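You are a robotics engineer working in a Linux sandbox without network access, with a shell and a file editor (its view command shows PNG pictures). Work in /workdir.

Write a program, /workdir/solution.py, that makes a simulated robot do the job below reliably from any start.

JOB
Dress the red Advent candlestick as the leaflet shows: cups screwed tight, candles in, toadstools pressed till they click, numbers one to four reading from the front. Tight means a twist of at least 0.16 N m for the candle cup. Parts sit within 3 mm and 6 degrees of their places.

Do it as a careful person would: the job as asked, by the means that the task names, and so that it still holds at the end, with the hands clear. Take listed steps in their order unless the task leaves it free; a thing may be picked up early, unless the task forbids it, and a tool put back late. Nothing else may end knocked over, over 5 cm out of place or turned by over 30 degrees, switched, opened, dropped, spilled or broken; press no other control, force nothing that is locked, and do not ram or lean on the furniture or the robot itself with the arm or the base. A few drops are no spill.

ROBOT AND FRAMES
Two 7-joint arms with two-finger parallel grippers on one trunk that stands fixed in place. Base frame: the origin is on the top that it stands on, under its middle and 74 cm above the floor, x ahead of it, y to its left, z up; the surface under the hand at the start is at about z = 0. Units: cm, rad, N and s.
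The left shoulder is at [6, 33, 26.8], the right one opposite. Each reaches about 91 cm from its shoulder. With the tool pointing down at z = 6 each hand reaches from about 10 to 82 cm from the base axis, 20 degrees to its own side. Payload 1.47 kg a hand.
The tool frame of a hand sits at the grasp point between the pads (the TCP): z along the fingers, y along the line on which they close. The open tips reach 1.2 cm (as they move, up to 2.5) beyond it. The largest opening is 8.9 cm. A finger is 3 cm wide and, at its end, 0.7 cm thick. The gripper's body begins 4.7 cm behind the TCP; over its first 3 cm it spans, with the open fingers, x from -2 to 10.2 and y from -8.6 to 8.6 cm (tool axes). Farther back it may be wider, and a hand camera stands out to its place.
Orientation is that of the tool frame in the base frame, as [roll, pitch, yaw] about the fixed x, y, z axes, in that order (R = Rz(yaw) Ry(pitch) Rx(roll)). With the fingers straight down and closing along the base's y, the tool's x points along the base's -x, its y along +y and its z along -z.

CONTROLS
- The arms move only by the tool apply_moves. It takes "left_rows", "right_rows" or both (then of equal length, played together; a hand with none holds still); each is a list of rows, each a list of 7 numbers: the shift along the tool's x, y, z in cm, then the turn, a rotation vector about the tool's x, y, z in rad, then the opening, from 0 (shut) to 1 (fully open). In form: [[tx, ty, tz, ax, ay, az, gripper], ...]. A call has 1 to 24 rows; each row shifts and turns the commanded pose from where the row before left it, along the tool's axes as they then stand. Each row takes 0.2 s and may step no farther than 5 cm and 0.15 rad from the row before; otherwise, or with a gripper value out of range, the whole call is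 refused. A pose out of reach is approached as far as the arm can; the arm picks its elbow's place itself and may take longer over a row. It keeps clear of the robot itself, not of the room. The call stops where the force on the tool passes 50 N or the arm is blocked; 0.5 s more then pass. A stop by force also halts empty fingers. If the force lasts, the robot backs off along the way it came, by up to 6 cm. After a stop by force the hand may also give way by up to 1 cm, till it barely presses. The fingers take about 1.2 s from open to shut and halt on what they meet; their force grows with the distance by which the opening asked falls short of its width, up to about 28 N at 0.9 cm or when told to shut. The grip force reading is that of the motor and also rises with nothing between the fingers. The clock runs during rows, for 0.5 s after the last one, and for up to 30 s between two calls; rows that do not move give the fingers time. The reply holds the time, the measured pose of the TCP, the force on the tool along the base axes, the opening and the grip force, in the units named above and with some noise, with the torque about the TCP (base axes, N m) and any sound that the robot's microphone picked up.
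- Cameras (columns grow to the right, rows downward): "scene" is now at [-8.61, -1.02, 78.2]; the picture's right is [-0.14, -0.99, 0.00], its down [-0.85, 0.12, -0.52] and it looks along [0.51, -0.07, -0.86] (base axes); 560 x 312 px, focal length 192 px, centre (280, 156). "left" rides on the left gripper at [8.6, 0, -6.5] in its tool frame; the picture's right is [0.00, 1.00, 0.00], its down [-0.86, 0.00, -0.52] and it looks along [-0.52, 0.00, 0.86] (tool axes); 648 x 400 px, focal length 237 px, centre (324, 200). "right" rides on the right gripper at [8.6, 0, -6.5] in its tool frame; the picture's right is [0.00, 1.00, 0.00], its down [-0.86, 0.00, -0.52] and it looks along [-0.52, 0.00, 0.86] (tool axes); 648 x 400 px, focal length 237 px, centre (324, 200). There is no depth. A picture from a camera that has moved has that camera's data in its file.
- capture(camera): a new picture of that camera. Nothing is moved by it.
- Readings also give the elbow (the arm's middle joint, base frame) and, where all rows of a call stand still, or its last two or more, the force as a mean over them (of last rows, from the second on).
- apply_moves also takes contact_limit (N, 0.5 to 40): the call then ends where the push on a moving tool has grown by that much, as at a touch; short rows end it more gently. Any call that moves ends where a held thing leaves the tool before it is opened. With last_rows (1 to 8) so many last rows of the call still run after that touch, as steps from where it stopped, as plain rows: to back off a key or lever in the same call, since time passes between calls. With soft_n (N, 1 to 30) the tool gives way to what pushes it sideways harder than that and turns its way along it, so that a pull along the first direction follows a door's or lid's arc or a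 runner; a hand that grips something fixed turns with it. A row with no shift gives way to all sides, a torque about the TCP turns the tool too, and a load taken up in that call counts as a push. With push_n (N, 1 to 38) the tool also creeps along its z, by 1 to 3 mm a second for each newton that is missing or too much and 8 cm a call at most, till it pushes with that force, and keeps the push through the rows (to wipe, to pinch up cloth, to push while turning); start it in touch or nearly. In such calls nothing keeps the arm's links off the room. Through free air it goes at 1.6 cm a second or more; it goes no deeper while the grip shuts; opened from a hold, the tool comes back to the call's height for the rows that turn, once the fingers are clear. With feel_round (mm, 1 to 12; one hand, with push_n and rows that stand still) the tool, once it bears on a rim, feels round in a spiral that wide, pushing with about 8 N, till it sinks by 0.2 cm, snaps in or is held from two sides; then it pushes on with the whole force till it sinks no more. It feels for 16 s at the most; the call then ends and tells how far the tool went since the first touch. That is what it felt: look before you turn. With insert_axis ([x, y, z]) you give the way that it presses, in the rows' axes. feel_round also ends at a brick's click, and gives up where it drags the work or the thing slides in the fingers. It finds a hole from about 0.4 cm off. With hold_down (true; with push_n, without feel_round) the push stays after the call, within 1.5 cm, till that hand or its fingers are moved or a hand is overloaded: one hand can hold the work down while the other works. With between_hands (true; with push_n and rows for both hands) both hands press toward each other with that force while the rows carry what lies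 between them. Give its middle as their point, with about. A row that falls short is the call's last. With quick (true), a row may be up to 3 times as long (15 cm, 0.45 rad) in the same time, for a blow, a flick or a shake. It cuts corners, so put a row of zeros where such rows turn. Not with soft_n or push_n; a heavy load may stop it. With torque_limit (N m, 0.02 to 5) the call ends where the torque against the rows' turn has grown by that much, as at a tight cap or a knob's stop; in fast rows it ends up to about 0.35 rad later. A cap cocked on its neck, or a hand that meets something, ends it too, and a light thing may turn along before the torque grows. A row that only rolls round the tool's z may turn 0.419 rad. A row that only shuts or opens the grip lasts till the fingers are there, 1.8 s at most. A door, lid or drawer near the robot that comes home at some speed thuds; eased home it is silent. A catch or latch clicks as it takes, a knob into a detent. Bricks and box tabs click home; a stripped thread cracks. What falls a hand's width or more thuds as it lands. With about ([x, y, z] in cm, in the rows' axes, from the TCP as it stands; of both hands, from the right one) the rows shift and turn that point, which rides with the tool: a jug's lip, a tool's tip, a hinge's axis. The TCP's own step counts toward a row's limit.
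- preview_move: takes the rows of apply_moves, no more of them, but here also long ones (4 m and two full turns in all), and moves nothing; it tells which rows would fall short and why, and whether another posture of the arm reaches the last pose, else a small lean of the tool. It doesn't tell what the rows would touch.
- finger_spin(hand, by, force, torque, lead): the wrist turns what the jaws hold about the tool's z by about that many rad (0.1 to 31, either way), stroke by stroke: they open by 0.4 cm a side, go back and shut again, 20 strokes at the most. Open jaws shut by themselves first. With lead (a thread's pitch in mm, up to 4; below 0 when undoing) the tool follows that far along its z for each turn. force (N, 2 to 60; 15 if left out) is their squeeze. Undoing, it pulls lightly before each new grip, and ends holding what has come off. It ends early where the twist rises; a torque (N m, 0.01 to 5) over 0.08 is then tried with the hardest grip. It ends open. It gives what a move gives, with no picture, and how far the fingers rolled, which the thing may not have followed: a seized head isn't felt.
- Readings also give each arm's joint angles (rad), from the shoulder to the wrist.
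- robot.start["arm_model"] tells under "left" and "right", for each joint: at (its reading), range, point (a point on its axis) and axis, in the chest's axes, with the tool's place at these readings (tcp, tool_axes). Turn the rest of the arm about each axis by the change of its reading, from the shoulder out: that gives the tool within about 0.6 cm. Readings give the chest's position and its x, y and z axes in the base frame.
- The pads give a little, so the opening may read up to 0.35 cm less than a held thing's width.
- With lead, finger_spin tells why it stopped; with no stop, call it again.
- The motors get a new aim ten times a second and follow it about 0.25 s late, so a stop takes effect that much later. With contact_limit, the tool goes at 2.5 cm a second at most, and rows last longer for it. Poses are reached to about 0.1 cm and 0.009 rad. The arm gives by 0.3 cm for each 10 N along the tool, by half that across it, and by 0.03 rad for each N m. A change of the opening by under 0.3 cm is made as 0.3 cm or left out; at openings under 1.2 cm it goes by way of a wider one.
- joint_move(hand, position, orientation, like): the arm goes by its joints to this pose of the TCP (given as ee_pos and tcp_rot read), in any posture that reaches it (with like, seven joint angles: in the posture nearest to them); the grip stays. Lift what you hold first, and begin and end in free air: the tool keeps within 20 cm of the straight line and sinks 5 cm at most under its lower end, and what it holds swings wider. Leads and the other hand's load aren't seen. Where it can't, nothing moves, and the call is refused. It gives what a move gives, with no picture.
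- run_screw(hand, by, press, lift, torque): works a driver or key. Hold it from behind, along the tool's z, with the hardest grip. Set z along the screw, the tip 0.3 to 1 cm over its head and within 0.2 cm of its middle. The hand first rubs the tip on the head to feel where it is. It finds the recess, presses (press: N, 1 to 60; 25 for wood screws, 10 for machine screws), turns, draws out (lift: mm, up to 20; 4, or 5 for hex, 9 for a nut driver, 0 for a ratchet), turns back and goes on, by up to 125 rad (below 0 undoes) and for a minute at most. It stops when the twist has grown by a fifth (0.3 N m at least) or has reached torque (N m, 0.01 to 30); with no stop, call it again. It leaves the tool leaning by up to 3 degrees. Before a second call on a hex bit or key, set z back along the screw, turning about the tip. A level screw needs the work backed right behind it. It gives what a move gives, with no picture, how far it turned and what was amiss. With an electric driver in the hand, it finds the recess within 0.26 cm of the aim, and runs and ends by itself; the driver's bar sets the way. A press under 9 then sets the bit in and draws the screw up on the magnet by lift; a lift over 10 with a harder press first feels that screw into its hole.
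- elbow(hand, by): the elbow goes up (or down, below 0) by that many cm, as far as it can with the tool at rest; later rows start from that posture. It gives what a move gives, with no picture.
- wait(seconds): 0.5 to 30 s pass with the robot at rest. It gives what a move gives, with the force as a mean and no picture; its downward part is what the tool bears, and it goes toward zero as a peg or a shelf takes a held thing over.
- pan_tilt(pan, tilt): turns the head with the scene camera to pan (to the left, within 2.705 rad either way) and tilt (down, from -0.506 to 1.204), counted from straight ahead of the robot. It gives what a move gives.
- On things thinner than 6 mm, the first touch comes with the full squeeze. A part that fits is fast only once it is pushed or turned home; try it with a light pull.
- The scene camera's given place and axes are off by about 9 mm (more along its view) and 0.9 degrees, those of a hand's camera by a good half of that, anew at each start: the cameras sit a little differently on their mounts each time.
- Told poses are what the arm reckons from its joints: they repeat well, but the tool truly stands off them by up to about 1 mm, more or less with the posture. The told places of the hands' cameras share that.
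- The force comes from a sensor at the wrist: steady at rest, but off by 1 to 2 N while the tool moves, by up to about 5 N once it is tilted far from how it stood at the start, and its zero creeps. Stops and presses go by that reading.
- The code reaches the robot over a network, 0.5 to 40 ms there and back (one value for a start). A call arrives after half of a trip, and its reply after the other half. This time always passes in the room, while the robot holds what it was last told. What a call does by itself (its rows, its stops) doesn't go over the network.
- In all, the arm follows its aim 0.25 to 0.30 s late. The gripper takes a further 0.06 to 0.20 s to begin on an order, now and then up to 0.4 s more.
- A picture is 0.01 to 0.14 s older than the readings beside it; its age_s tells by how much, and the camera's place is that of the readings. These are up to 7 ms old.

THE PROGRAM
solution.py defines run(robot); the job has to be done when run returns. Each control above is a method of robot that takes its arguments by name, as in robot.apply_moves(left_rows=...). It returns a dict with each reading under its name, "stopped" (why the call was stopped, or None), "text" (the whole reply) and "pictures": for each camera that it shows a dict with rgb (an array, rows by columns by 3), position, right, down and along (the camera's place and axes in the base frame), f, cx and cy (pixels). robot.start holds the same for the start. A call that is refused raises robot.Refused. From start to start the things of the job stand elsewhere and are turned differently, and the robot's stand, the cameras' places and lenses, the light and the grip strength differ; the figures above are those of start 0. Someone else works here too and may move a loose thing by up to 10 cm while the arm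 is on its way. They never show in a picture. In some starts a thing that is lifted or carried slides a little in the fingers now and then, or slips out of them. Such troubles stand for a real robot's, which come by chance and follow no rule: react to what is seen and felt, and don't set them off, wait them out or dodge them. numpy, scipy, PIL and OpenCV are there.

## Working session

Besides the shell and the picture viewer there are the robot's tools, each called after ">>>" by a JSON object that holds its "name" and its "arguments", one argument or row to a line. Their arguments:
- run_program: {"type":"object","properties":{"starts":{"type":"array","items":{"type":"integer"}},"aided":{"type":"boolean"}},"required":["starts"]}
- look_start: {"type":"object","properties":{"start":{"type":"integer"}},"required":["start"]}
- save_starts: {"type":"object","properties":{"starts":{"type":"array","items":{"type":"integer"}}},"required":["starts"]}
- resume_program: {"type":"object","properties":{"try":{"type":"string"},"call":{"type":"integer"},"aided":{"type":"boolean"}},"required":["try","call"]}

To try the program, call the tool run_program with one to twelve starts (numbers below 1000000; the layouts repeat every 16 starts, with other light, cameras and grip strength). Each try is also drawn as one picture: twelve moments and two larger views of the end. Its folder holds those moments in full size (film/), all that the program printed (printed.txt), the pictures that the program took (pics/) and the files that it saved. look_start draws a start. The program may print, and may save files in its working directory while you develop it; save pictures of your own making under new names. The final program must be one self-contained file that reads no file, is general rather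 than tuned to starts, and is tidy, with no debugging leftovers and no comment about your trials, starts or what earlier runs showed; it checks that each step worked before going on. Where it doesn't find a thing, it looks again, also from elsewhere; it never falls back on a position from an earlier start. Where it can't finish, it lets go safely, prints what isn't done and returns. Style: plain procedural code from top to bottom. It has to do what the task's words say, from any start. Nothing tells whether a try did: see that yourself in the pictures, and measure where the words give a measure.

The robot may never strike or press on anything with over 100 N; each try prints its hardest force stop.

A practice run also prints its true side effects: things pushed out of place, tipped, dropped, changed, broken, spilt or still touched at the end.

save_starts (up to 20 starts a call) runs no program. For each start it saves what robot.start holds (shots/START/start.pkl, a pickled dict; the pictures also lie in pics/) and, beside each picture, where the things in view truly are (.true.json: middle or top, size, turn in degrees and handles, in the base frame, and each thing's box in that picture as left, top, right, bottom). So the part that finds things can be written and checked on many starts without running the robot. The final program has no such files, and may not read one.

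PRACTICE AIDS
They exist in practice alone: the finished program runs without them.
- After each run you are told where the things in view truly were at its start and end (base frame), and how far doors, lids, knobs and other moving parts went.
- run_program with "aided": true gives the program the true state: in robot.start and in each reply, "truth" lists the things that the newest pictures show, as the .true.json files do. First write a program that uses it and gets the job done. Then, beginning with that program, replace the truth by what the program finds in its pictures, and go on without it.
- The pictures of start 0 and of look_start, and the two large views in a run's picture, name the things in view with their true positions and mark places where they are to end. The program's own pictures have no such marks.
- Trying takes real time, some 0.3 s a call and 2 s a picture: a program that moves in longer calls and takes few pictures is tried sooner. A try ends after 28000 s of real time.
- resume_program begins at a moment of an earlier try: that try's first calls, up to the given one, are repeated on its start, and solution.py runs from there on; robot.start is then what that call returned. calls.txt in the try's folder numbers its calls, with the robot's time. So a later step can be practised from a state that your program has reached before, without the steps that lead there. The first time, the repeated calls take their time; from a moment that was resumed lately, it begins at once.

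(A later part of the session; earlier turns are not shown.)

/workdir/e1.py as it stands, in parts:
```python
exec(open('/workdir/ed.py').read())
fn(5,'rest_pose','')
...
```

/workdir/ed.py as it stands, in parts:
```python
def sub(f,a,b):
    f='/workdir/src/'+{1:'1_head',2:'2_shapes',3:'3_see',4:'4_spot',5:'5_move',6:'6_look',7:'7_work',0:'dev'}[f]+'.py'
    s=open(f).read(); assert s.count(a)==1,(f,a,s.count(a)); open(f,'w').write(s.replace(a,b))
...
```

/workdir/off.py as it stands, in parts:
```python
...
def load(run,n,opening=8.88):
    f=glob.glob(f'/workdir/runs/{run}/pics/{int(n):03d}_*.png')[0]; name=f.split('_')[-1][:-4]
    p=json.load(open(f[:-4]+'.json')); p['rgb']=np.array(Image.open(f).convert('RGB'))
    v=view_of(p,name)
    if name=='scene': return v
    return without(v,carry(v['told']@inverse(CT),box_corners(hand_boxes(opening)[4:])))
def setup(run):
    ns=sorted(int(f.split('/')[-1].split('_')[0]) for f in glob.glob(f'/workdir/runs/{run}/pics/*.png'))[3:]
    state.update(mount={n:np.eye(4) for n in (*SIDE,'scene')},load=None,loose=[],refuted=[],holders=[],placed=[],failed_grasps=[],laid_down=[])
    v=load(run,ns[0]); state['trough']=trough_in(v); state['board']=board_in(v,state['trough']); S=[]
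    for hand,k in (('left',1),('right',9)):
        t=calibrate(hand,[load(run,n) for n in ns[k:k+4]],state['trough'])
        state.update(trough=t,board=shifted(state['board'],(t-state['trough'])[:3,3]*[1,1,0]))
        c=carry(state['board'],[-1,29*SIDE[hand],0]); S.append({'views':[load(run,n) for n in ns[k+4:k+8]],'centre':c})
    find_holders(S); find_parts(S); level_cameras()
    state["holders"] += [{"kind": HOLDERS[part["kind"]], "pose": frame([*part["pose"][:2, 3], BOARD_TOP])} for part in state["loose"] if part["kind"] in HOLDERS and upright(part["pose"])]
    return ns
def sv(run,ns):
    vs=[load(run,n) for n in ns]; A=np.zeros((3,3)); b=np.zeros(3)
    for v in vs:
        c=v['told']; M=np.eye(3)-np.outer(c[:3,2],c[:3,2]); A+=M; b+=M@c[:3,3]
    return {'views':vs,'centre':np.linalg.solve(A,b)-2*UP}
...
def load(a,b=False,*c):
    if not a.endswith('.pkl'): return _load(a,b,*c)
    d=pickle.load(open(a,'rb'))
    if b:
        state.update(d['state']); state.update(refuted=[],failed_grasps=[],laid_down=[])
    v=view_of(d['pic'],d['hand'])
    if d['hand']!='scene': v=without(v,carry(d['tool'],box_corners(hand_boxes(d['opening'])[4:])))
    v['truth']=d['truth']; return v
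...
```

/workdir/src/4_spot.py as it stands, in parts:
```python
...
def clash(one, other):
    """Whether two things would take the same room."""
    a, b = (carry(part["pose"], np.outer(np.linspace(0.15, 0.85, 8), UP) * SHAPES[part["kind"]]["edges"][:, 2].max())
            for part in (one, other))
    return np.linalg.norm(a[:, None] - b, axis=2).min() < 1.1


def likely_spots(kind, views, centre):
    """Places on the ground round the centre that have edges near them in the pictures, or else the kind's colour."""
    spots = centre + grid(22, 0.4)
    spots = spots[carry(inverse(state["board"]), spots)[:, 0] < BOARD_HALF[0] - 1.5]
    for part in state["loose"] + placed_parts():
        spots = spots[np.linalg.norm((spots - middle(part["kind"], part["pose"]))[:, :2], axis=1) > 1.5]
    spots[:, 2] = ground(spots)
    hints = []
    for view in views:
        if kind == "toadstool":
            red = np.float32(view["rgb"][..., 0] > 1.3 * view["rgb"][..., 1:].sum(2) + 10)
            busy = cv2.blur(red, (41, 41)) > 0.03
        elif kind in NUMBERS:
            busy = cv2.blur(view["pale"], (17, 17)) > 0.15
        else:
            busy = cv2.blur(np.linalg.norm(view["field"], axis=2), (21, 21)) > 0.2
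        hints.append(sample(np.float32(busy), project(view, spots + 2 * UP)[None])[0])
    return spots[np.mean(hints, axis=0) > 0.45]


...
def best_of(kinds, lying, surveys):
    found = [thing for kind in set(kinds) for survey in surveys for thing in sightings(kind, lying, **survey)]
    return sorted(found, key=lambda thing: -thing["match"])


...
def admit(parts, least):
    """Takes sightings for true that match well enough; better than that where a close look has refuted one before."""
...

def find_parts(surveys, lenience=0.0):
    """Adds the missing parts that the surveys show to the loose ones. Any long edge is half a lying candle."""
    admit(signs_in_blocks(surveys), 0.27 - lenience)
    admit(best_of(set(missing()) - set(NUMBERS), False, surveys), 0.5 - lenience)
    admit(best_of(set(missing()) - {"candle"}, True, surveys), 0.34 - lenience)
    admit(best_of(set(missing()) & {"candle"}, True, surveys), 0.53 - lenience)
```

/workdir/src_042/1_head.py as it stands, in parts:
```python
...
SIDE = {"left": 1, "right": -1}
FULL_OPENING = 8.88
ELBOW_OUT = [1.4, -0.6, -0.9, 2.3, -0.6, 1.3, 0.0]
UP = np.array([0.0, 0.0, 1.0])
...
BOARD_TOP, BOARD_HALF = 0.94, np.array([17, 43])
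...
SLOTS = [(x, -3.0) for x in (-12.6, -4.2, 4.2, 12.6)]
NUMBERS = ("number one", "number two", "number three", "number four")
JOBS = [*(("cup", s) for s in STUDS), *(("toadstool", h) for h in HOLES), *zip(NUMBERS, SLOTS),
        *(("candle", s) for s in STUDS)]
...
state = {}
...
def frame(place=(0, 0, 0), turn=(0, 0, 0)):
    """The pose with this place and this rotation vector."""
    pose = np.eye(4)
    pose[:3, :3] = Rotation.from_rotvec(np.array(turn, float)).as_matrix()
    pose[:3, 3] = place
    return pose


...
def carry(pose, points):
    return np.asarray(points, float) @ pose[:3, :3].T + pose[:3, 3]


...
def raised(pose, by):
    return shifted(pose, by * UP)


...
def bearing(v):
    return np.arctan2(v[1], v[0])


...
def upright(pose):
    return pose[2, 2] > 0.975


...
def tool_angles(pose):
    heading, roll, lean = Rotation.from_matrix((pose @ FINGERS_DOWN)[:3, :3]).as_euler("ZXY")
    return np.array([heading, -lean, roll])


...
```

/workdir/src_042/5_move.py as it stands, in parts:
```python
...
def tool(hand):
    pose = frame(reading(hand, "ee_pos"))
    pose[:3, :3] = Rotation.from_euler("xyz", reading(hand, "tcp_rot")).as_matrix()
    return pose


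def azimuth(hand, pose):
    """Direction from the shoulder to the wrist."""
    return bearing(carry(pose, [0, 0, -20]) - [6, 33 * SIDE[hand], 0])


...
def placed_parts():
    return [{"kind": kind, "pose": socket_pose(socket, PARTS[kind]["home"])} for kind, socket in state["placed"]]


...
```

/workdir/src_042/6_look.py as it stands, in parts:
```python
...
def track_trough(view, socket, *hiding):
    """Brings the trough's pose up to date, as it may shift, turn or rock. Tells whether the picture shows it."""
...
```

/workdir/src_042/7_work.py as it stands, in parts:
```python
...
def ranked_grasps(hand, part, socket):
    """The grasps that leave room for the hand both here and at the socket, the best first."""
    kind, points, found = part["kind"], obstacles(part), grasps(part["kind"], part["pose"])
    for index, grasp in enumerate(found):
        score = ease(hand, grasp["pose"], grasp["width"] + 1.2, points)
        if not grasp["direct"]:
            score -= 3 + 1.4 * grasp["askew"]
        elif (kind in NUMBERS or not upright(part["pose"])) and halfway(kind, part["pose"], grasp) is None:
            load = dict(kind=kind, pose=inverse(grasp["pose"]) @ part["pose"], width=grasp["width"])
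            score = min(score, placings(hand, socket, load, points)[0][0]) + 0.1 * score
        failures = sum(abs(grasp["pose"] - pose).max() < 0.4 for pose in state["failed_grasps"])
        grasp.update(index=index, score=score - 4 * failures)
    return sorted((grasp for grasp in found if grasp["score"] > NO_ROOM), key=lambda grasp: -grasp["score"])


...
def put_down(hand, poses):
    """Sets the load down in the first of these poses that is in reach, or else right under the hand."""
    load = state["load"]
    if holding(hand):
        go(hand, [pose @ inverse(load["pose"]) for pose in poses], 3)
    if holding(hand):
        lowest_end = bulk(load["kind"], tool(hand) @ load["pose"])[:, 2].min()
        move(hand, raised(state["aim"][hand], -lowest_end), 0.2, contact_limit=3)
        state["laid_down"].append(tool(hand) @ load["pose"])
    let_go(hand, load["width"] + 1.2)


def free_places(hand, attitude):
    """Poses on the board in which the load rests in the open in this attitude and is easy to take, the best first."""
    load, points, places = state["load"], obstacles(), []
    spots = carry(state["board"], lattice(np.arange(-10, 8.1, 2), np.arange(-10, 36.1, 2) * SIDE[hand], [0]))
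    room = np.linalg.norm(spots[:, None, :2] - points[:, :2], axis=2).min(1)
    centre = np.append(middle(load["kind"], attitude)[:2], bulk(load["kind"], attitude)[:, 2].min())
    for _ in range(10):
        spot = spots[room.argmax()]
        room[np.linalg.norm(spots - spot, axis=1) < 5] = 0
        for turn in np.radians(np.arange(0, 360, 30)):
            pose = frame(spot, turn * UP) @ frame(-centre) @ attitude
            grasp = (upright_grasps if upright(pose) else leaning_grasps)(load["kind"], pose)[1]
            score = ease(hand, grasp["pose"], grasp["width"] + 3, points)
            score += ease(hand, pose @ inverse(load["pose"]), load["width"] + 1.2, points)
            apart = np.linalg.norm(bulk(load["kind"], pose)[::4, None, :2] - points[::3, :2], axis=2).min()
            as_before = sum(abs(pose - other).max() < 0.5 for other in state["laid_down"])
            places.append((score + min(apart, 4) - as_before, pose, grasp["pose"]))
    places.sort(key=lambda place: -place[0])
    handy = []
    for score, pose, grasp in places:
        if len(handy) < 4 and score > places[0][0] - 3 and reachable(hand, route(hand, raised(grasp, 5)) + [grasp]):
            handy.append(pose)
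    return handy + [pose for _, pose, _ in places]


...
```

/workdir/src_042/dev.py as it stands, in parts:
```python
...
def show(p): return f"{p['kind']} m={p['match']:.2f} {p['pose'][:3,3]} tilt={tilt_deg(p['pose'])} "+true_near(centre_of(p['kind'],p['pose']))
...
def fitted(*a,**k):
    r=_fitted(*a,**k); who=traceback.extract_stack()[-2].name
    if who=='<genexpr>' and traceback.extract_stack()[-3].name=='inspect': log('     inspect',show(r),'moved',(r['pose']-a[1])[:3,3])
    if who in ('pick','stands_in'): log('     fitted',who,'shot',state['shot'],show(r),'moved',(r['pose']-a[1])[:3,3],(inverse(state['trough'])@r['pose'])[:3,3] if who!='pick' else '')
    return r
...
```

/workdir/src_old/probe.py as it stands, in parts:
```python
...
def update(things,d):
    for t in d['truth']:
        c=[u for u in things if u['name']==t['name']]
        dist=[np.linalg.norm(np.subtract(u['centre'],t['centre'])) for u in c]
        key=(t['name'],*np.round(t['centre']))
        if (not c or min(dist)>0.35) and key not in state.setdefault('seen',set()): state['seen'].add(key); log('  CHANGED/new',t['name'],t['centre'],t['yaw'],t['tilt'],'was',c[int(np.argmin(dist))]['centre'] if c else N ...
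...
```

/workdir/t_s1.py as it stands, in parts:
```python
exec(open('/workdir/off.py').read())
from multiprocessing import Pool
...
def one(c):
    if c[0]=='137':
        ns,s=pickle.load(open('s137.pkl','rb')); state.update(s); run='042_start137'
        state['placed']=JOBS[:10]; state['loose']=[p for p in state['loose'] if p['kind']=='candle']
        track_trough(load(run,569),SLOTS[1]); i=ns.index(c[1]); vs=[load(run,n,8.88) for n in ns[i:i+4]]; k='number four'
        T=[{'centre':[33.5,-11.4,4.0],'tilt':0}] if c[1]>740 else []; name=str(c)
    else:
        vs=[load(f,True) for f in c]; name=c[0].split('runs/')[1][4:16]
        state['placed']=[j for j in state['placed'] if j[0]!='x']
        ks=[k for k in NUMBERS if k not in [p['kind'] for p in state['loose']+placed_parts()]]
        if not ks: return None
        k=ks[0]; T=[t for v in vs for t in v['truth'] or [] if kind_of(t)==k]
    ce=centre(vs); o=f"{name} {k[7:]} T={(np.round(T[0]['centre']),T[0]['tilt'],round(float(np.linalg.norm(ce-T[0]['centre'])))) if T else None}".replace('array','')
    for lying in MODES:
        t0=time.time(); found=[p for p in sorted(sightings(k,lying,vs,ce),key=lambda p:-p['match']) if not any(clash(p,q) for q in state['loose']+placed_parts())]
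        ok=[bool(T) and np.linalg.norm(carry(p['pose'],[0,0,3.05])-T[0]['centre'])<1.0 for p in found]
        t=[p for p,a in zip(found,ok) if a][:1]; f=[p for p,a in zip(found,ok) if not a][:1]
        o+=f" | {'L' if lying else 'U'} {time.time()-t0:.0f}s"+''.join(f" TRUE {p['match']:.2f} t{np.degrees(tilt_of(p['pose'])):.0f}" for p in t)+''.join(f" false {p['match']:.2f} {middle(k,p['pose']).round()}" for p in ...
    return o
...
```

View /workdir/runs/042_start133/film.png

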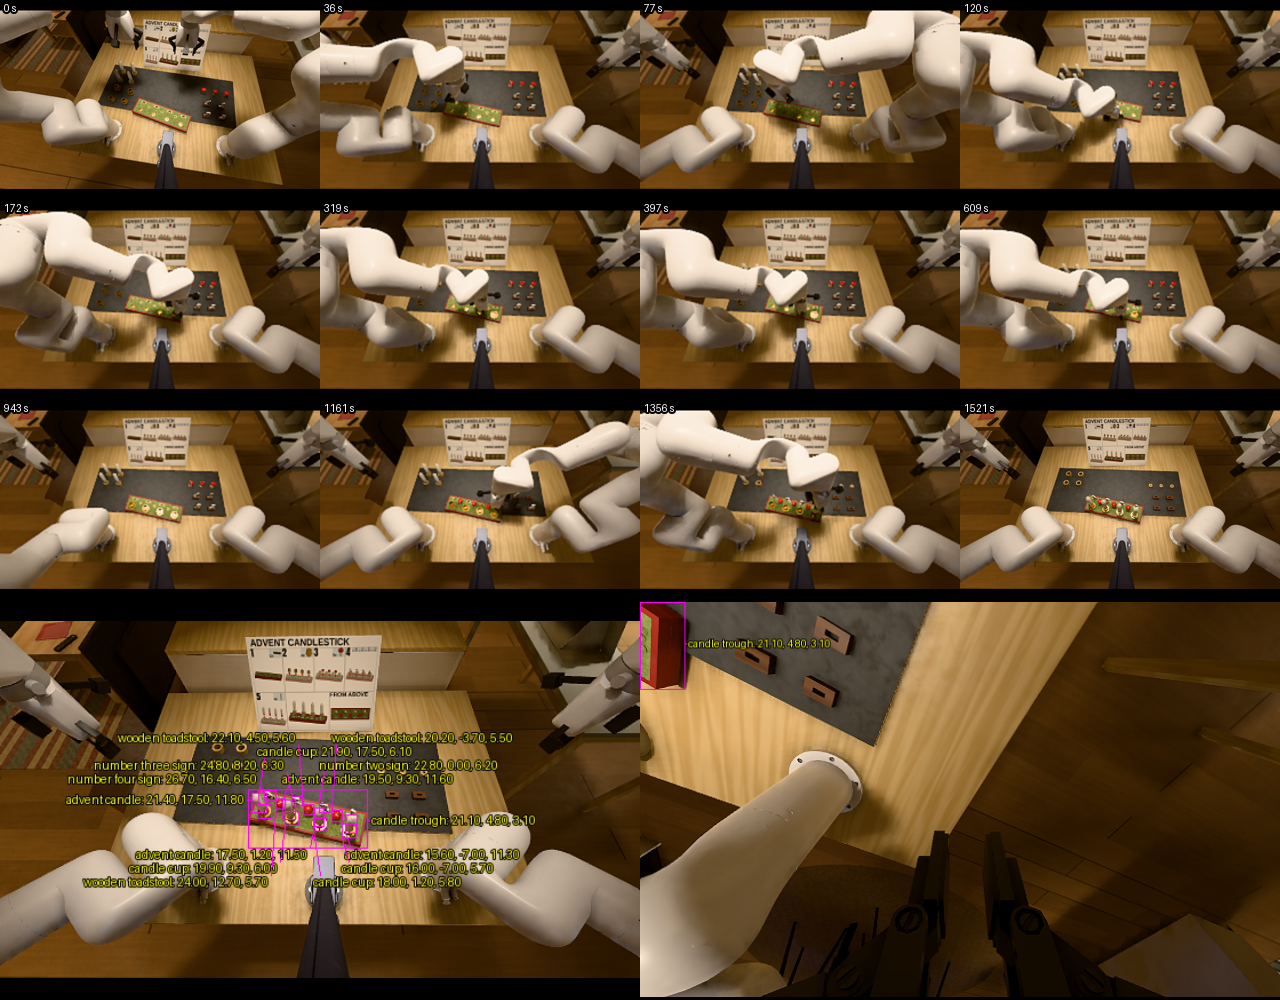

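```bash
cd /workdir && python - <<'P'
exec(open('/workdir/ed.py').read())
sub(1,'''FULL_OPENING = 8.88
''','''SHOULDER = np.array([6, 33])
FULL_OPENING = 8.88
''')
sub(5,'''bearing(carry(pose, [0, 0, -20]) - [6, 33 * SIDE[hand], 0])''','''bearing(carry(pose, [0, 0, -20])[:2] - SHOULDER * [1, SIDE[hand]])''')
sub(4,'''    return np.linalg.norm(a[:, None] - b, axis=2).min() < 1.1
''','''    both_wide = one["kind"] in NUMBERS and other["kind"] in NUMBERS
    return np.linalg.norm(a[:, None] - b, axis=2).min() < (2.5 if both_wide else 1.1)
''')
sub(4,'''    for part in state["loose"] + placed_parts():
        spots = spots[''','''    spots = spots[np.linalg.norm(abs(spots[:, :2]) - SHOULDER, axis=1) > 9]
    for part in state["loose"] + placed_parts():
        spots = spots[''')
sub(4,'''def find_parts(surveys, lenience=0.0):''','''def stood_up(surveys):
    """The sign last put down, if it was left standing. In the shade its faces may be no paler than the board."""
    signs = [part for part in state["laid_down"][-1:] if part["kind"] in NUMBERS and upright(part["pose"])]
    return [fitted(sign["kind"], raised(sign["pose"], BOARD_TOP - sign["pose"][2, 3]), survey["views"], 1.2)
            for sign in signs for survey in surveys]


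def find_parts(surveys, lenience=0.0):''')
sub(4,'''0.27 - lenience)
''','''0.27 - lenience)
    admit(stood_up(surveys), 0.32 - lenience)
''')
sub(7,'''state["laid_down"].append(tool(hand) @ load["pose"])''','''state["laid_down"].append({"kind": load["kind"], "pose": tool(hand) @ load["pose"]})''')
sub(7,'''abs(pose - other).max() < 0.5 for other in state["laid_down"]''','''abs(pose - other["pose"]).max() < 0.5 for other in state["laid_down"]''')
sub(7,'''score -= 3 + 1.4 * grasp["askew"]''','''score -= 3 + 1.4 * grasp["askew"] + (grasp["width"] > 5.2)''')
P
grep -n "laid_down" src/[1-7]*.py src/dev.py src/x_drop.py | cut -c1-170; cat src/x_drop.py src/x_a.py; cat > t_137b.py <<'P'
exec(open('/workdir/off.py').read())
run='042_start137'
ns,s=pickle.load(open('s137.pkl','rb')); state.update(s)
state['placed']=JOBS[:10]; state['loose']=[p for p in state['loose'] if p['kind']=='candle']
track_trough(load(run,569,8.88),SLOTS[1])
S=lambda n:sv(run,ns[ns.index(n):ns.index(n)+4])
p=best_of(['number four'],True,[S(557)])[0]; print(show(p))
for g in ranked_grasps('right',p,SLOTS[3])[:14]: print(g['index'],g['direct'],round(g['score'],2),round(g['width'],2),np.degrees(tool_angles(g['pose'])).round(),g['pose'][:3,3])
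for n in (748,803,710,663):
  for d,a in (((0,0),0),((0.6,0.5),8),((-0.8,0.3),-8)):
    c={710:(25,-7),663:(40,-10)}.get(n,(33.5,-11.4))
    state['laid_down']=[{'kind':'number four','pose':frame([c[0]+d[0],c[1]+d[1],1.3],np.radians(53+a)*UP)}]
    print(n,[show(p) for p in stood_up([S(n)])])
P
sed -i 's/vs=\[load(run,n) for n in ns\]/vs=[load(run,n,8.88) for n in ns]/; s/if not a.endswith(.\.pkl.): return _load(a,b,\*c)/if not a.endswith(".pkl"): return _load(a,b,*c)/' off.py; python t_137b.py
```

```text
src/4_spot.py:164:    signs = [part for part in state["laid_down"][-1:] if part["kind"] in NUMBERS and upright(part["pose"])]
src/7_work.py:58:    if not grasp["direct"] or kind == "candle" and pose[2, 2] < 0.5 and not state["laid_down"]:
src/7_work.py:156:        state["laid_down"].append({"kind": load["kind"], "pose": tool(hand) @ load["pose"]})
src/7_work.py:175:            as_before = sum(abs(pose - other["pose"]).max() < 0.5 for other in state["laid_down"])
src/7_work.py:403:    state["laid_down"] = []
src/7_work.py:431:                 laid_down=[], clicked=False, board=not_yet_seen, trough=not_yet_seen)

def drop_test(kinds):
    global JOBS, follow, screw_tight, inspect, steady_trough, fit_part
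    ALL=list(JOBS); _follow=follow; dropped=set(); _fit=fit_part
    def fit_part(kind,socket):
        if not kind.startswith(kinds): return
        state['job']=(kind,socket)
        try: _fit(kind,socket)
        except RuntimeError as e:
            log('FAILED',e); print('FAILED',kind,e)
            if state['load']: put_down(state['load']['hand'],[state['load']['origin']])
            JOBS.remove((kind,socket)); JOBS.insert(0,('x',0)); state['placed'].append(('x',0))
    _pp=placed_parts
    globals()['placed_parts']=lambda:[{"kind": kind, "pose": socket_pose(socket, PARTS[kind]["home"])} for kind, socket in state["placed"] if kind!='x']
    def follow(hand,poses,opening=None,**o):
        st=[f.name for f in traceback.extract_stack()]
        if st[-3:-1]==['insert','go'] and state['job'] not in dropped and holding(hand) and (state['job'][0] in DROP or state['job'][0][:6] in DROP):
            dropped.add(state['job']); rng=np.random.default_rng(int(abs(poses[-1][0,3])*1e5)%99991)
            k=int(rng.uniform(0.15,0.75)*len(poses))+1
            _follow(hand,poses[:k-1] or poses[:1]); r=_follow(hand,poses[k-1:k+2],state['load']['width']+1.6)
            set_fingers(hand,0); order('wait',seconds=2); log('DROPPED at',tool(hand)[:3,3]); return {'stopped':'x'}
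        return _follow(hand,poses,opening,**o)
    if "candle" not in kinds: screw_tight=lambda h,s: True
    _search=search
    def short_search(kind,near):
        n=state.setdefault('surveys',{}); n[state['job']]=n.get(state['job'],0)
        if n[state['job']]>16: raise RuntimeError('too many surveys')
        _sv=globals()['survey']
        def counted(h,p):
            n[state['job']]+=1
            return _sv(h,p) if n[state['job']]<=16 else {'views':[]}
        globals()['survey']=counted
        try: _search(kind,near)
        finally: globals()['survey']=_sv
    globals()['search']=short_search
    inspect=lambda: state['placed'].extend([('x',0)]*(len(JOBS)-len(state['placed'])))
    steady_trough=lambda: None
DROP=("number",)
drop_test(("number",))
number four m=0.42 [ 25.72 -10.32   2.39] tilt=121 edge=0.86 yaw=131
10 False -1.94 0.63 [-47.  -0.   0.] [24.91 -9.45  3.56]
8 False -1.95 0.64 [-47.  -0.   0.] [ 25.62 -10.21   3.93]
6 False -1.95 0.65 [-47.  -0.   0.] [ 26.37 -11.02   4.59]
4 False -1.96 0.62 [-47.  -0.   0.] [ 27.69 -12.43   5.75]
3 False -1.96 0.62 [133.  -0.   0.] [ 27.69 -12.43   5.75]
5 False -1.96 0.65 [133.  -0.   0.] [ 26.37 -11.02   4.59]
7 False -1.97 0.64 [133.  -0.   0.] [ 25.62 -10.21   3.93]
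9 False -1.97 0.63 [133.  -0.   0.] [24.91 -9.45  3.56]
11 False -2.81 5.83 [-137.   -0.    0.] [ 25.69 -10.3    3.58]
15 False -4.05 5.27 [-107.   -0.    0.] [ 25.68 -10.23   3.68]
13 False -4.08 5.29 [-167.   -0.    0.] [ 25.63 -10.28   3.68]
23 False -4.21 5.83 [-137.   -0.    0.] [26.43 -9.61  3.58]
17 False -4.21 5.83 [-137.   -0.    0.] [ 24.96 -10.98   3.58]
21 False -4.46 3.97 [-107.   -0.    0.] [ 26.01 -11.38   3.85]
748 ['number four m=0.41 [ 33.55 -11.36   3.69] tilt=0 edge=-0.00 yaw=54']
748 ['number four m=0.41 [ 33.55 -11.36   3.69] tilt=0 edge=-0.00 yaw=54']
748 ['number four m=0.41 [ 33.56 -11.36   3.7 ] tilt=0 edge=-0.00 yaw=54']
803 ['number four m=0.46 [ 33.55 -11.32   3.64] tilt=0 edge=-0.00 yaw=53']
803 ['number four m=0.46 [ 33.55 -11.32   3.64] tilt=0 edge=0.00 yaw=53']
803 ['number four m=0.46 [ 33.55 -11.33   3.64] tilt=0 edge=-0.00 yaw=53']
710 ['number four m=0.14 [24.3  -8.14  3.68] tilt=0 edge=-0.00 yaw=56']
710 ['number four m=0.11 [24.73 -7.54  3.72] tilt=0 edge=-0.00 yaw=55']
710 ['number four m=0.12 [24.36 -7.82  3.75] tilt=0 edge=0.00 yaw=48']
663 ['number four m=0.10 [ 39.86 -11.17   3.74] tilt=0 edge=-0.00 yaw=55']
663 ['number four m=0.04 [ 40.46 -10.5    3.76] tilt=0 edge=0.00 yaw=63']
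663 ['number four m=0.04 [38.53 -8.59  3.75] tilt=0 edge=0.00 yaw=46']
```

```bash
cd /workdir && ./mk.sh src/dev.py src/x_drop.py src/x_a.py
```

```text
1578 solution.py
```

>>> {"name": "run_program", "arguments": {
  "starts": [137,200,203,204,206,207,210,212],
  "aided": true
}}

```text
start 137: the program ran to its end; ended at 1120 s after 785 calls; force stops 0; side effects: none; picture: runs/043_start137/film.png
truly, at the start (base frame, cm): candle trough middle [26.8, 6.2, 2.9], turned 152.0 degrees; advent candle middle [39.3, 30.8, 6.9], turned -89.0 degrees; advent candle middle [39.1, 39.3, 6.9], turned -89.0 degrees; advent candle middle [46.8, 31.0, 6.9], turned -89.0 degrees; advent candle middle [46.6, 39.5, 6.9], turned -89.0 degrees; number one sign middle [32.6, -28.8, 4.2], turned -89.0 degrees; number two sign middle [24.9, -20.5, 4.2], turned -89.0 degrees; number three sign middle [25.1, -29.0, 4.2], turned -89.0 degrees; number four sign middle [32.4, -20.3, 4.2], turned -89.0 degrees; candle cup middle [23.3, 29.1, 2.8], turned 149.0 degrees; candle cup middle [31.3, 30.7, 2.8], turned -89.0 degrees; candle cup middle [32.2, 37.3, 2.8], turned 77.0 degrees; wooden toadstool middle [40.8, -17.1, 3.6], turned -89.0 degrees; wooden toadstool middle [41.0, -24.1, 3.6], turned -89.0 degrees; wooden toadstool middle [38.4, -30.8, 2.4], turned -93.0 degrees; black craft board middle [36.9, 5.3, 1.6], turned -89.0 degrees
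truly, at the end (base frame, cm): candle trough middle [26.8, 6.2, 2.9], turned 152.0 degrees; advent candle middle [39.3, 30.8, 6.9], turned -89.0 degrees; advent candle middle [39.1, 39.3, 6.9], turned -89.0 degrees; advent candle middle [46.8, 31.0, 6.9], turned -89.0 degrees; advent candle middle [46.6, 39.5, 6.9], turned -89.0 degrees; number one sign middle [39.3, 2.9, 6.0], turned 152.0 degrees; number two sign middle [31.8, 6.8, 5.9], turned 152.0 degrees; number three sign middle [24.5, 10.8, 5.8], turned 152.0 degrees; number four sign middle [17.0, 14.8, 5.7], turned 152.0 degrees; candle cup middle [23.3, 29.1, 2.8], turned 149.0 degrees; candle cup middle [22.4, 37.5, 2.8], turned 3.0 degrees; candle cup middle [31.3, 30.7, 2.8], turned -89.0 degrees; candle cup middle [32.2, 37.3, 2.8], turned 77.0 degrees; wooden toadstool middle [40.8, -17.1, 3.6], turned -89.0 degrees; wooden toadstool middle [41.0, -24.1, 3.6], turned -89.0 degrees; wooden toadstool middle [36.5, -30.8, 2.4], turned 179.0 degrees
Not done: cup, cup, cup, cup, toadstool, toadstool, toadstool, candle, candle, candle, candle

start 200: the program ran to its end; ended at 1204 s after 842 calls; force stops 0; side effects: none; picture: runs/043_start200/film.png
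truly, at the start (base frame, cm): candle trough middle [25.2, -1.8, 3.1], turned -102.0 degrees; advent candle middle [39.3, 24.2, 6.9], turned -91.0 degrees; advent candle middle [39.4, 32.7, 6.9], turned -91.0 degrees; advent candle middle [46.8, 24.1, 6.9], turned -91.0 degrees; advent candle middle [46.9, 32.6, 6.9], turned -91.0 degrees; number one sign middle [30.6, -35.2, 4.2], turned -91.0 degrees; number two sign middle [23.2, -26.6, 4.2], turned -91.0 degrees; number three sign middle [23.1, -35.1, 4.2], turned -91.0 degrees; number four sign middle [30.7, -26.7, 4.2], turned -91.0 degrees; candle cup middle [23.8, 24.4, 2.8], turned -91.0 degrees; candle cup middle [23.9, 32.9, 2.8], turned -91.0 degrees; candle cup middle [31.3, 24.3, 2.8], turned -91.0 degrees; candle cup middle [32.6, 33.0, 2.8], turned 80.0 degrees; wooden toadstool middle [39.2, -23.8, 3.6], turned -91.0 degrees; wooden toadstool middle [40.7, -29.2, 2.4], turned -26.0 degrees; wooden toadstool middle [40.3, -35.8, 2.1], turned 96.0 degrees
truly, at the end (base frame, cm): candle trough middle [25.2, -1.8, 3.1], turned -102.0 degrees; advent candle middle [39.3, 24.2, 6.9], turned -91.0 degrees; advent candle middle [39.4, 32.7, 6.9], turned -91.0 degrees; advent candle middle [46.8, 24.1, 6.9], turned -91.0 degrees; advent candle middle [46.9, 32.6, 6.9], turned -91.0 degrees; number one sign middle [28.8, -11.2, 2.2], turned 82.0 degrees; number two sign middle [23.1, 2.9, 6.0], turned -102.0 degrees; number three sign middle [21.3, -5.3, 6.0], turned -102.0 degrees; number four sign middle [19.6, -13.5, 6.0], turned -102.0 degrees; candle cup middle [23.8, 24.4, 2.8], turned -91.0 degrees; candle cup middle [23.9, 32.9, 2.8], turned -91.0 degrees; candle cup middle [31.3, 24.3,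 2.8], turned -91.0 degrees; candle cup middle [32.6, 33.0, 2.8], turned 80.0 degrees; wooden toadstool middle [39.2, -23.8, 3.6], turned -91.0 degrees; wooden toadstool middle [40.5, -29.4, 2.4], turned -112.0 degrees; wooden toadstool middle [40.3, -35.8, 2.0], turned 102.0 degrees
FAILED number one the number one does not go home
Not done: cup, cup, cup, cup, toadstool, toadstool, toadstool, candle, candle, candle, candle

start 203: the program ran to its end; ended at 1623 s after 1021 calls; force stops 0; side effects: none; picture: runs/043_start203/film.png
truly, at the start (base frame, cm): candle trough middle [26.0, -3.9, 2.9], turned 163.0 degrees; advent candle middle [40.0, 28.5, 6.9], turned -90.0 degrees; advent candle middle [40.0, 37.0, 6.9], turned -90.0 degrees; advent candle middle [47.5, 28.5, 6.9], turned -90.0 degrees; advent candle middle [47.5, 37.0, 6.9], turned -90.0 degrees; number one sign middle [32.0, -31.0, 4.2], turned -90.0 degrees; number two sign middle [24.5, -22.5, 4.2], turned -90.0 degrees; number three sign middle [24.5, -31.0, 4.2], turned -90.0 degrees; number four sign middle [32.0, -22.5, 4.2], turned -90.0 degrees; candle cup middle [24.5, 28.5, 2.8], turned -90.0 degrees; candle cup middle [25.7, 35.4, 2.8], turned 148.0 degrees; candle cup middle [33.6, 28.4, 2.8], turned -130.0 degrees; candle cup middle [33.8, 35.9, 2.8], turned 100.0 degrees; wooden toadstool middle [40.5, -19.5, 3.6], turned -90.0 degrees; wooden toadstool middle [38.5, -22.1, 2.4], turned 114.0 degrees; wooden toadstool middle [40.5, -33.5, 3.6], turned -90.0 degrees
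truly, at the end (base frame, cm): candle trough middle [26.0, -3.9, 2.9], turned 163.0 degrees; advent candle middle [40.0, 28.5, 6.9], turned -90.0 degrees; advent candle middle [40.0, 37.0, 6.9], turned -90.0 degrees; advent candle middle [47.5, 28.5, 6.9], turned -90.0 degrees; advent candle middle [47.5, 37.0, 6.9], turned -90.0 degrees; number one sign middle [38.9, -4.7, 6.0], turned 164.0 degrees; number two sign middle [29.0, -11.8, 3.5], turned -133.0 degrees; number three sign middle [22.8, 0.2, 5.8], turned 164.0 degrees; number four sign middle [17.9, -11.4, 0.3], turned -5.0 degrees; candle cup middle [24.5, 28.5, 2.8], turned -90.0 degrees; candle cup middle [25.7, 35.4, 2.8], turned 148.0 degrees; candle cup middle [33.6, 28.4, 2.8], turned -130.0 degrees; candle cup middle [33.8, 35.9, 2.8], turned 100.0 degrees; wooden toadstool middle [40.5, -19.5, 3.6], turned -90.0 degrees; wooden toadstool middle [38.5, -22.3, 2.4], turned 115.0 degrees; wooden toadstool middle [40.5, -33.5, 3.6], turned -90.0 degrees
FAILED number two no number two is to be found
FAILED number four the number four does not go home
Not done: cup, cup, cup, cup, toadstool, toadstool, toadstool, candle, candle, candle, candle

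start 204: the program ran to its end; ended at 1345 s after 870 calls; force stops 0; side effects: none; picture: runs/043_start204/film.png
truly, at the start (base frame, cm): candle trough middle [23.3, 9.6, 3.1], turned -112.0 degrees; advent candle middle [38.9, 34.8, 6.9], turned -89.0 degrees; advent candle middle [38.7, 43.3, 6.9], turned -89.0 degrees; advent candle middle [46.4, 34.9, 6.9], turned -89.0 degrees; advent candle middle [46.2, 43.4, 6.9], turned -89.0 degrees; number one sign middle [32.2, -24.9, 4.2], turned -89.0 degrees; number two sign middle [24.5, -16.5, 4.2], turned -89.0 degrees; number three sign middle [24.7, -25.0, 4.2], turned -89.0 degrees; number four sign middle [32.0, -16.4, 4.2], turned -89.0 degrees; candle cup middle [23.4, 34.5, 2.8], turned -89.0 degrees; candle cup middle [23.2, 42.0, 2.8], turned -35.0 degrees; candle cup middle [30.9, 34.6, 2.8], turned -89.0 degrees; candle cup middle [30.7, 43.1, 2.8], turned -89.0 degrees; wooden toadstool middle [40.4, -13.2, 3.6], turned -89.0 degrees; wooden toadstool middle [40.6, -20.2, 3.6], turned -89.0 degrees; wooden toadstool middle [43.0, -28.1, 2.4], turned -111.0 degrees
truly, at the end (base frame, cm): candle trough middle [23.3, 9.6, 3.1], turned -112.0 degrees; advent candle middle [38.9, 34.8, 6.9], turned -89.0 degrees; advent candle middle [38.7, 43.3, 6.9], turned -89.0 degrees; advent candle middle [46.4, 34.9, 6.9], turned -89.0 degrees; advent candle middle [46.2, 43.4, 6.9], turned -89.0 degrees; number one sign middle [25.2, 22.4, 6.0], turned -112.0 degrees; number two sign middle [22.1, 14.7, 6.0], turned -112.0 degrees; number three sign middle [19.0, 6.8, 6.0], turned -112.0 degrees; number four sign middle [15.9, -1.0, 6.0], turned -112.0 degrees; candle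 cup middle [23.4, 34.5, 2.8], turned -89.0 degrees; candle cup middle [23.2, 42.0, 2.8], turned -35.0 degrees; candle cup middle [30.9, 34.6, 2.8], turned -89.0 degrees; candle cup middle [30.7, 43.1, 2.8], turned -89.0 degrees; wooden toadstool middle [40.4, -13.2, 3.6], turned -89.0 degrees; wooden toadstool middle [40.6, -20.2, 3.6], turned -89.0 degrees; wooden toadstool middle [43.0, -28.2, 2.4], turned -120.0 degrees
Not done: cup, cup, cup, cup, toadstool, toadstool, toadstool, candle, candle, candle, candle

start 206: the program ran to its end; ended at 1038 s after 665 calls; force stops 0; side effects: none; picture: runs/043_start206/film.png
truly, at the start (base frame, cm): candle trough middle [33.5, -2.9, 3.1], turned 71.0 degrees; advent candle middle [39.1, 23.5, 6.9], turned -90.0 degrees; advent candle middle [39.1, 32.0, 6.9], turned -90.0 degrees; advent candle middle [46.6, 23.5, 6.9], turned -90.0 degrees; advent candle middle [46.6, 32.0, 6.9], turned -90.0 degrees; number one sign middle [31.3, -36.0, 4.2], turned -90.0 degrees; number two sign middle [23.8, -27.6, 4.2], turned -90.0 degrees; number three sign middle [23.8, -36.1, 4.2], turned -90.0 degrees; number four sign middle [31.3, -27.6, 4.2], turned -90.0 degrees; candle cup middle [21.8, 23.0, 2.8], turned -69.0 degrees; candle cup middle [23.6, 31.9, 2.8], turned -90.0 degrees; candle cup middle [33.0, 22.9, 2.8], turned 13.0 degrees; candle cup middle [31.1, 32.0, 2.8], turned -90.0 degrees; wooden toadstool middle [39.7, -24.5, 3.6], turned -90.0 degrees; wooden toadstool middle [39.8, -31.5, 3.6], turned -90.0 degrees; wooden toadstool middle [37.2, -39.1, 2.4], turned -162.0 degrees
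truly, at the end (base frame, cm): candle trough middle [33.5, -2.9, 3.1], turned 71.0 degrees; advent candle middle [39.1, 23.5, 6.9], turned -90.0 degrees; advent candle middle [39.1, 32.0, 6.9], turned -90.0 degrees; advent candle middle [46.6, 23.5, 6.9], turned -90.0 degrees; advent candle middle [46.6, 32.0, 6.9], turned -90.0 degrees; number one sign middle [32.3, -15.9, 6.0], turned 71.0 degrees; number two sign middle [35.0, -7.9, 6.0], turned 71.0 degrees; number three sign middle [37.7, 0.1, 6.0], turned 71.0 degrees; number four sign middle [36.1, -2.4, 4.4], turned 14.0 degrees; candle cup middle [21.8, 23.0, 2.8], turned -69.0 degrees; candle cup middle [23.6, 31.9, 2.8], turned -90.0 degrees; candle cup middle [33.0, 22.9, 2.8], turned 13.0 degrees; candle cup middle [31.1, 32.0, 2.8], turned -90.0 degrees; wooden toadstool middle [39.7, -24.5, 3.6], turned -90.0 degrees; wooden toadstool middle [39.8, -31.5, 3.6], turned -90.0 degrees; wooden toadstool middle [37.2, -39.2, 2.4], turned -161.0 degrees
FAILED number four no number four is to be found
Not done: cup, cup, cup, cup, toadstool, toadstool, toadstool, candle, candle, candle, candle

start 207: the program ran to its end; ended at 1380 s after 964 calls; force stops 0; side effects: none; picture: runs/043_start207/film.png
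truly, at the start (base frame, cm): candle trough middle [15.3, 1.8, 2.6], turned 105.0 degrees; advent candle middle [39.2, 28.7, 6.9], turned -89.0 degrees; advent candle middle [39.0, 37.2, 6.9], turned -89.0 degrees; advent candle middle [46.7, 28.8, 6.9], turned -89.0 degrees; advent candle middle [46.5, 37.3, 6.9], turned -89.0 degrees; number one sign middle [32.5, -31.0, 4.2], turned -89.0 degrees; number two sign middle [24.8, -22.6, 4.2], turned -89.0 degrees; number three sign middle [25.0, -31.1, 4.2], turned -89.0 degrees; number four sign middle [32.3, -22.5, 4.2], turned -89.0 degrees; candle cup middle [23.7, 28.4, 2.8], turned -89.0 degrees; candle cup middle [24.8, 38.8, 2.8], turned -29.0 degrees; candle cup middle [31.2, 28.5, 2.8], turned -89.0 degrees; candle cup middle [31.0, 37.0, 2.8], turned -89.0 degrees; wooden toadstool middle [40.7, -19.3, 3.6], turned -89.0 degrees; wooden toadstool middle [40.9, -26.3, 3.6], turned -89.0 degrees; wooden toadstool middle [41.0, -33.3, 3.6], turned -89.0 degrees
truly, at the end (base frame, cm): candle trough middle [15.2, 1.8, 2.6], turned 104.0 degrees; advent candle middle [39.2, 28.7, 6.9], turned -89.0 degrees; advent candle middle [39.0, 37.2, 6.9], turned -89.0 degrees; advent candle middle [46.7, 28.8, 6.9], turned -89.0 degrees; advent candle middle [46.5, 37.3, 6.9], turned -89.0 degrees; number one sign middle [24.1, -15.1, 4.0], turned 52.0 degrees; number two sign middle [19.0, -1.6, 5.8], turned 104.0 degrees; number three sign middle [16.9, 6.6, 5.6], turned 105.0 degrees; number four sign middle [14.8, 14.7, 5.5], turned 105.0 degrees; candle cup middle [23.7, 28.4, 2.8], turned -89.0 degrees; candle cup middle [24.8, 38.8, 2.8], turned -29.0 degrees; candle cup middle [31.2, 28.5, 2.8],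 turned -89.0 degrees; candle cup middle [31.0, 37.0, 2.8], turned -89.0 degrees; wooden toadstool middle [40.7, -19.3, 3.6], turned -89.0 degrees; wooden toadstool middle [40.9, -26.3, 3.6], turned -89.0 degrees; wooden toadstool middle [41.0, -33.3, 3.6], turned -89.0 degrees
FAILED number one the number one does not go home
Not done: cup, cup, cup, cup, toadstool, toadstool, toadstool, candle, candle, candle, candle

start 210: the program ran to its end; ended at 1326 s after 939 calls; force stops 0; side effects: none; picture: runs/043_start210/film.png
truly, at the start (base frame, cm): candle trough middle [19.9, 0.2, 3.1], turned -101.0 degrees; advent candle middle [39.2, 30.0, 6.9], turned -90.0 degrees; advent candle middle [39.2, 38.5, 6.9], turned -90.0 degrees; advent candle middle [46.7, 30.0, 6.9], turned -90.0 degrees; advent candle middle [46.7, 38.5, 6.9], turned -90.0 degrees; number one sign middle [31.4, -29.5, 4.2], turned -90.0 degrees; number two sign middle [23.9, -21.0, 4.2], turned -90.0 degrees; number three sign middle [23.9, -29.5, 4.2], turned -90.0 degrees; number four sign middle [31.4, -21.0, 4.2], turned -90.0 degrees; candle cup middle [23.7, 30.0, 2.8], turned -90.0 degrees; candle cup middle [23.7, 38.5, 2.8], turned -90.0 degrees; candle cup middle [31.2, 30.0, 2.8], turned -90.0 degrees; candle cup middle [30.5, 36.9, 2.8], turned -95.0 degrees; wooden toadstool middle [39.9, -18.0, 3.6], turned -90.0 degrees; wooden toadstool middle [39.9, -25.0, 3.6], turned -90.0 degrees; wooden toadstool middle [39.9, -32.0, 3.6], turned -90.0 degrees
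truly, at the end (base frame, cm): candle trough middle [19.9, 0.2, 3.1], turned -100.0 degrees; advent candle middle [39.2, 30.0, 6.9], turned -90.0 degrees; advent candle middle [39.2, 38.5, 6.9], turned -90.0 degrees; advent candle middle [46.7, 30.0, 6.9], turned -90.0 degrees; advent candle middle [46.7, 38.5, 6.9], turned -90.0 degrees; number one sign middle [19.3, 13.1, 6.0], turned -100.0 degrees; number two sign middle [17.7, 4.8, 6.0], turned -100.0 degrees; number three sign middle [16.2, -3.4, 6.0], turned -100.0 degrees; number four sign middle [14.7, -11.7, 6.0], turned -100.0 degrees; candle cup middle [23.7, 30.0, 2.8], turned -90.0 degrees; candle cup middle [23.7, 38.5, 2.8], turned -90.0 degrees; candle cup middle [31.2, 30.0, 2.8], turned -90.0 degrees; candle cup middle [30.5, 36.9, 2.8], turned -95.0 degrees; wooden toadstool middle [39.9, -18.0, 3.6], turned -90.0 degrees; wooden toadstool middle [39.9, -25.0, 3.6], turned -90.0 degrees; wooden toadstool middle [39.9, -32.0, 3.6], turned -90.0 degrees
Not done: cup, cup, cup, cup, toadstool, toadstool, toadstool, candle, candle, candle, candle

start 212: the program ran to its end; ended at 1285 s after 988 calls; force stops 0; side effects: none; picture: runs/043_start212/film.png
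truly, at the start (base frame, cm): candle trough middle [28.9, -0.3, 2.9], turned -176.0 degrees; advent candle middle [38.7, 27.2, 6.9], turned -90.0 degrees; advent candle middle [38.7, 35.7, 6.9], turned -90.0 degrees; advent candle middle [46.2, 27.2, 6.9], turned -90.0 degrees; advent candle middle [46.2, 35.7, 6.9], turned -90.0 degrees; number one sign middle [30.6, -32.3, 4.2], turned -90.0 degrees; number two sign middle [23.2, -23.7, 4.2], turned -90.0 degrees; number three sign middle [23.1, -32.2, 4.2], turned -90.0 degrees; number four sign middle [30.7, -23.8, 4.2], turned -90.0 degrees; candle cup middle [24.7, 28.9, 2.8], turned 6.0 degrees; candle cup middle [23.2, 35.8, 2.8], turned -90.0 degrees; candle cup middle [30.7, 27.2, 2.8], turned -90.0 degrees; candle cup middle [30.7, 35.7, 2.8], turned -90.0 degrees; wooden toadstool middle [36.3, -20.2, 2.4], turned -99.0 degrees; wooden toadstool middle [39.1, -27.8, 3.6], turned -90.0 degrees; wooden toadstool middle [39.1, -34.8, 3.6], turned -90.0 degrees
truly, at the end (base frame, cm): candle trough middle [28.8, -0.4, 2.9], turned -176.0 degrees; advent candle middle [38.7, 27.2, 6.9], turned -90.0 degrees; advent candle middle [38.7, 35.7, 6.9], turned -90.0 degrees; advent candle middle [46.2, 27.2, 6.9], turned -90.0 degrees; advent candle middle [46.2, 35.7, 6.9], turned -90.0 degrees; number one sign middle [41.2, 3.4, 6.0], turned -176.0 degrees; number two sign middle [32.8, 2.9, 5.9], turned -176.0 degrees; number three sign middle [24.4, 2.4, 5.8], turned -176.0 degrees; number four sign middle [16.1, 1.8, 5.7], turned -177.0 degrees; candle cup middle [24.7, 28.9, 2.8], turned 6.0 degrees; candle cup middle [23.2, 35.8, 2.8], turned -90.0 degrees; candle cup middle [30.7, 27.2, 2.8],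 turned -90.0 degrees; candle cup middle [30.7, 35.7, 2.8], turned -90.0 degrees; wooden toadstool middle [34.5, -20.1, 2.4], turned 174.0 degrees; wooden toadstool middle [39.1, -27.8, 3.6], turned -90.0 degrees; wooden toadstool middle [39.1, -34.8, 3.6], turned -90.0 degrees
Not done: cup, cup, cup, cup, toadstool, toadstool, toadstool, candle, candle, candle, candle
```

```bash
cd /workdir; cp -r src src_043; ./dl.sh 043_start200 043_start203 043_start206 043_start207 043_start204 043_start212 | cut -c1-900; grep -h "leant on" runs/043_*/log.txt | cut -c1-200
```

```text
== 043_start200
number one: r0(1.14) t0 DROP#95 inser-#95 put_d found0.49 r4(-10.13) t99 pick-#125 found0.51 r8(-10.32) t99 pick-#153 found0.50 r6(-10.33) t99 pick-#184 found0.49 r3(-10.54) t99 pick-#212 found0.48 r5(-10.94) t99 pick-#240 found0.48 r7(-11.01) t99 pick-#271 found0.49 r15(-12.42) t99 pick-#300 found0.50 r13(-12.5) t99 pick-#328 found0.49 r16(-12.51) t99 pick-#357 found0.49 r23(-12.73) t99 pick-#388 found0.47 r18(-12.86) t99 pick-#417 FAILED 
number two: r0(1.19) t0 DROP#434 inser-#434 put_d found0.40 r6(-2.74) t90 put_d found0.48 l1(1.19) t90 put_d found0.51 l3(-1.92) t90 put_d found0.48 l1(1.18) t90 put_d found0.47 l1(1.19) t1 feel_+ sits+ 
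number three: r0(1.14) t0 DROP#658 inser-#658 put_d found0.38 r3(-2.53) t97 put_d found0.51 l1(0.12) t90 put_d found0.47 l1(1.22) t0 sits+ 
number four: r0(1.18) t0 DROP#799 inser-#799 put_d found0.47 r0(1.17) t0 sits+
== 043_start203
number one: r0(1.15) t0 DROP#92 inser-#92 put_d found0.53 r4(-2.86) t99 put_d found0.61 l1(1.18) t90 put_d found0.57 l1(0.2) t0 sits+ 
number two: r0(1.15) t0 DROP#236 inser-#236 put_d miss*12 found0.57 NOAPPROACH miss*3 FAILED 
number three: r0(1.13) t0 DROP#546 inser-#546 put_d found0.52 r2(0.79) t71 put_d found0.57 l0(1.18) t0 feel_+ sits+ 
number four: r1(1.11) t0 DROP#666 inser-#666 put_d found0.48 r7(-1.84) t90 pick-#701 found0.47 r9(-1.84) t90 pick-#732 found0.47 r5(-2.11) t90 pick-#763 found0.47 r10(-3.29) t90 pick-#794 found0.49 r8(-3.35) t90 pick-#828 found0.47 r6(-3.69) t90 pick-#862 found0.49 r14(-4.84) t90 pick-#893 found0.48 r19(-5.37) t90 pick-#925 found0.47 r28(-5.39) t90 pick-#956 found0.49 r15(-5.64) t90 pick-#990 found0.48 r7(-5.84) t90 pick-#1021 FAILED
== 043_start206
number one: r1(1.16) t0 DROP#93 inser-#93 put_d found0.58 r1(0.27) t0 feel_+ sits+ 
number two: r1(1.11) t0 DROP#171 inser-#171 put_d found0.48 r1(0.39) t77 put_d found0.58 r1(1.22) t0 feel_+ sits+ 
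number three: r1(1.17) t0 DROP#281 inser-#281 put_d found0.58 r1(1.12) t0 sits+ 
number four: r1(1.12) t0 DROP#341 inser-#341 put_d miss*10 found0.35 r10(-1.86) t0 pick-#576 miss*5 FAILED
== 043_start207
number one: r1(1.14) t0 DROP#94 inser-#94 put_d found r1(-7.75) t2 pick-#125 found r0(-10.53) t1 pick-#153 found r1(-11.72) t1 pick-#181 found r0(-9.97) t0 pick-#209 found r1(-11.27) t0 pick-#240 found r0(-14.03) t0 pick-#268 found NOAPPROACH found NOAPPROACH found NOAPPROACH found NOAPPROACH found NOAPPROACH FAILED 
number two: r1(1.09) t0 DROP#381 inser-#381 put_d found0.35 r3(-2.26) t98 put_d found0.51 r1(1.0) t90 put_d found r1(1.21) t0 feel_+ sits+ 
number three: r1(1.14) t0 DROP#559 inser-#559 put_d found0.41 r5(-3.0) t93 put_d found0.49 r4(-2.98) t90 put_d found0.49 l10(-1.86) t90 put_d found0.50 r1(1.16) t90 put_d found r1(1.23) t0 feel_+ sits+ 
number four: r1(1.11) t0 DROP#794 inser-#794 put_d found0.50 l10(-1.94) t90 put_d found0.57 r1(1.13) t90 put_d found r1(1.23) t0 inser-#912 put_d found l0(1.18) t0 sits+
== 043_start204
number one: r0(1.18) t0 DROP#92 inser-#92 put_d found0.41 r0(1.25) t0 sits+ 
number two: r0(1.23) t0 DROP#150 inser-#150 put_d found0.45 r18(-5.0) t90 put_d found0.54 l1(1.03) t90 put_d found0.51 l3(-1.95) t90 put_d found0.52 r1(1.03) t90 put_d found0.53 r10(-1.93) t90 put_d found0.51 l1(0.38) t90 put_d found0.53 l10(-1.93) t90 pick-#422 found0.52 l8(-1.93) t90 put_d found0.51 r1(1.17) t90 put_d found0.41 r1(-1.41) t0 feel_+ sits+ 
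number three: r0(1.19) t0 DROP#572 inser-#572 put_d found0.42 r8(-2.04) t90 put_d found0.51 l1(0.5) t90 put_d found0.41 l1(1.2) t0 feel_+ sits+ 
number four: r0(1.21) t0 DROP#719 inser-#719 put_d found0.51 r1(0.21) t90 pick-#750 found0.55 r8(-1.94) t90 put_d found0.60 l1(0.61) t90 put_d found0.41 l1(1.21) t0 sits+
== 043_start212
number one: r0(1.15) t0 DROP#92 inser-#92 put_d found0.40 r17(-5.02) t106 pick-#134 found0.53 r9(-2.69) t106 put_d found0.64 r3(-1.85) t90 put_d found0.65 r1(1.04) t90 put_d found0.59 r0(1.08) t1 feel_+ sits+ 
number two: r0(1.18) t0 DROP#343 inser-#343 put_d found0.50 r1(-1.22) t90 put_d found0.59 l0(1.17) t0 feel_-#517 feel_+ sits+ 
number three: r0(1.15) t0 DROP#592 inser-#592 put_d found0.46 r3(-1.97) t90 put_d found0.56 r1(1.03) t90 put_d found0.59 r0(1.17) t0 feel_+ sits+ 
number four: r0(1.14) t0 DROP#778 inser-#778 put_d found0.58 r4(-1.96) t90 put_d found0.57 r1(0.98) t90 put_d found0.56 l4(-1.97) t90 put_d found0.56 l1(1.0) t90 put_d found0.59 l1(1.08) t0 sits+
```

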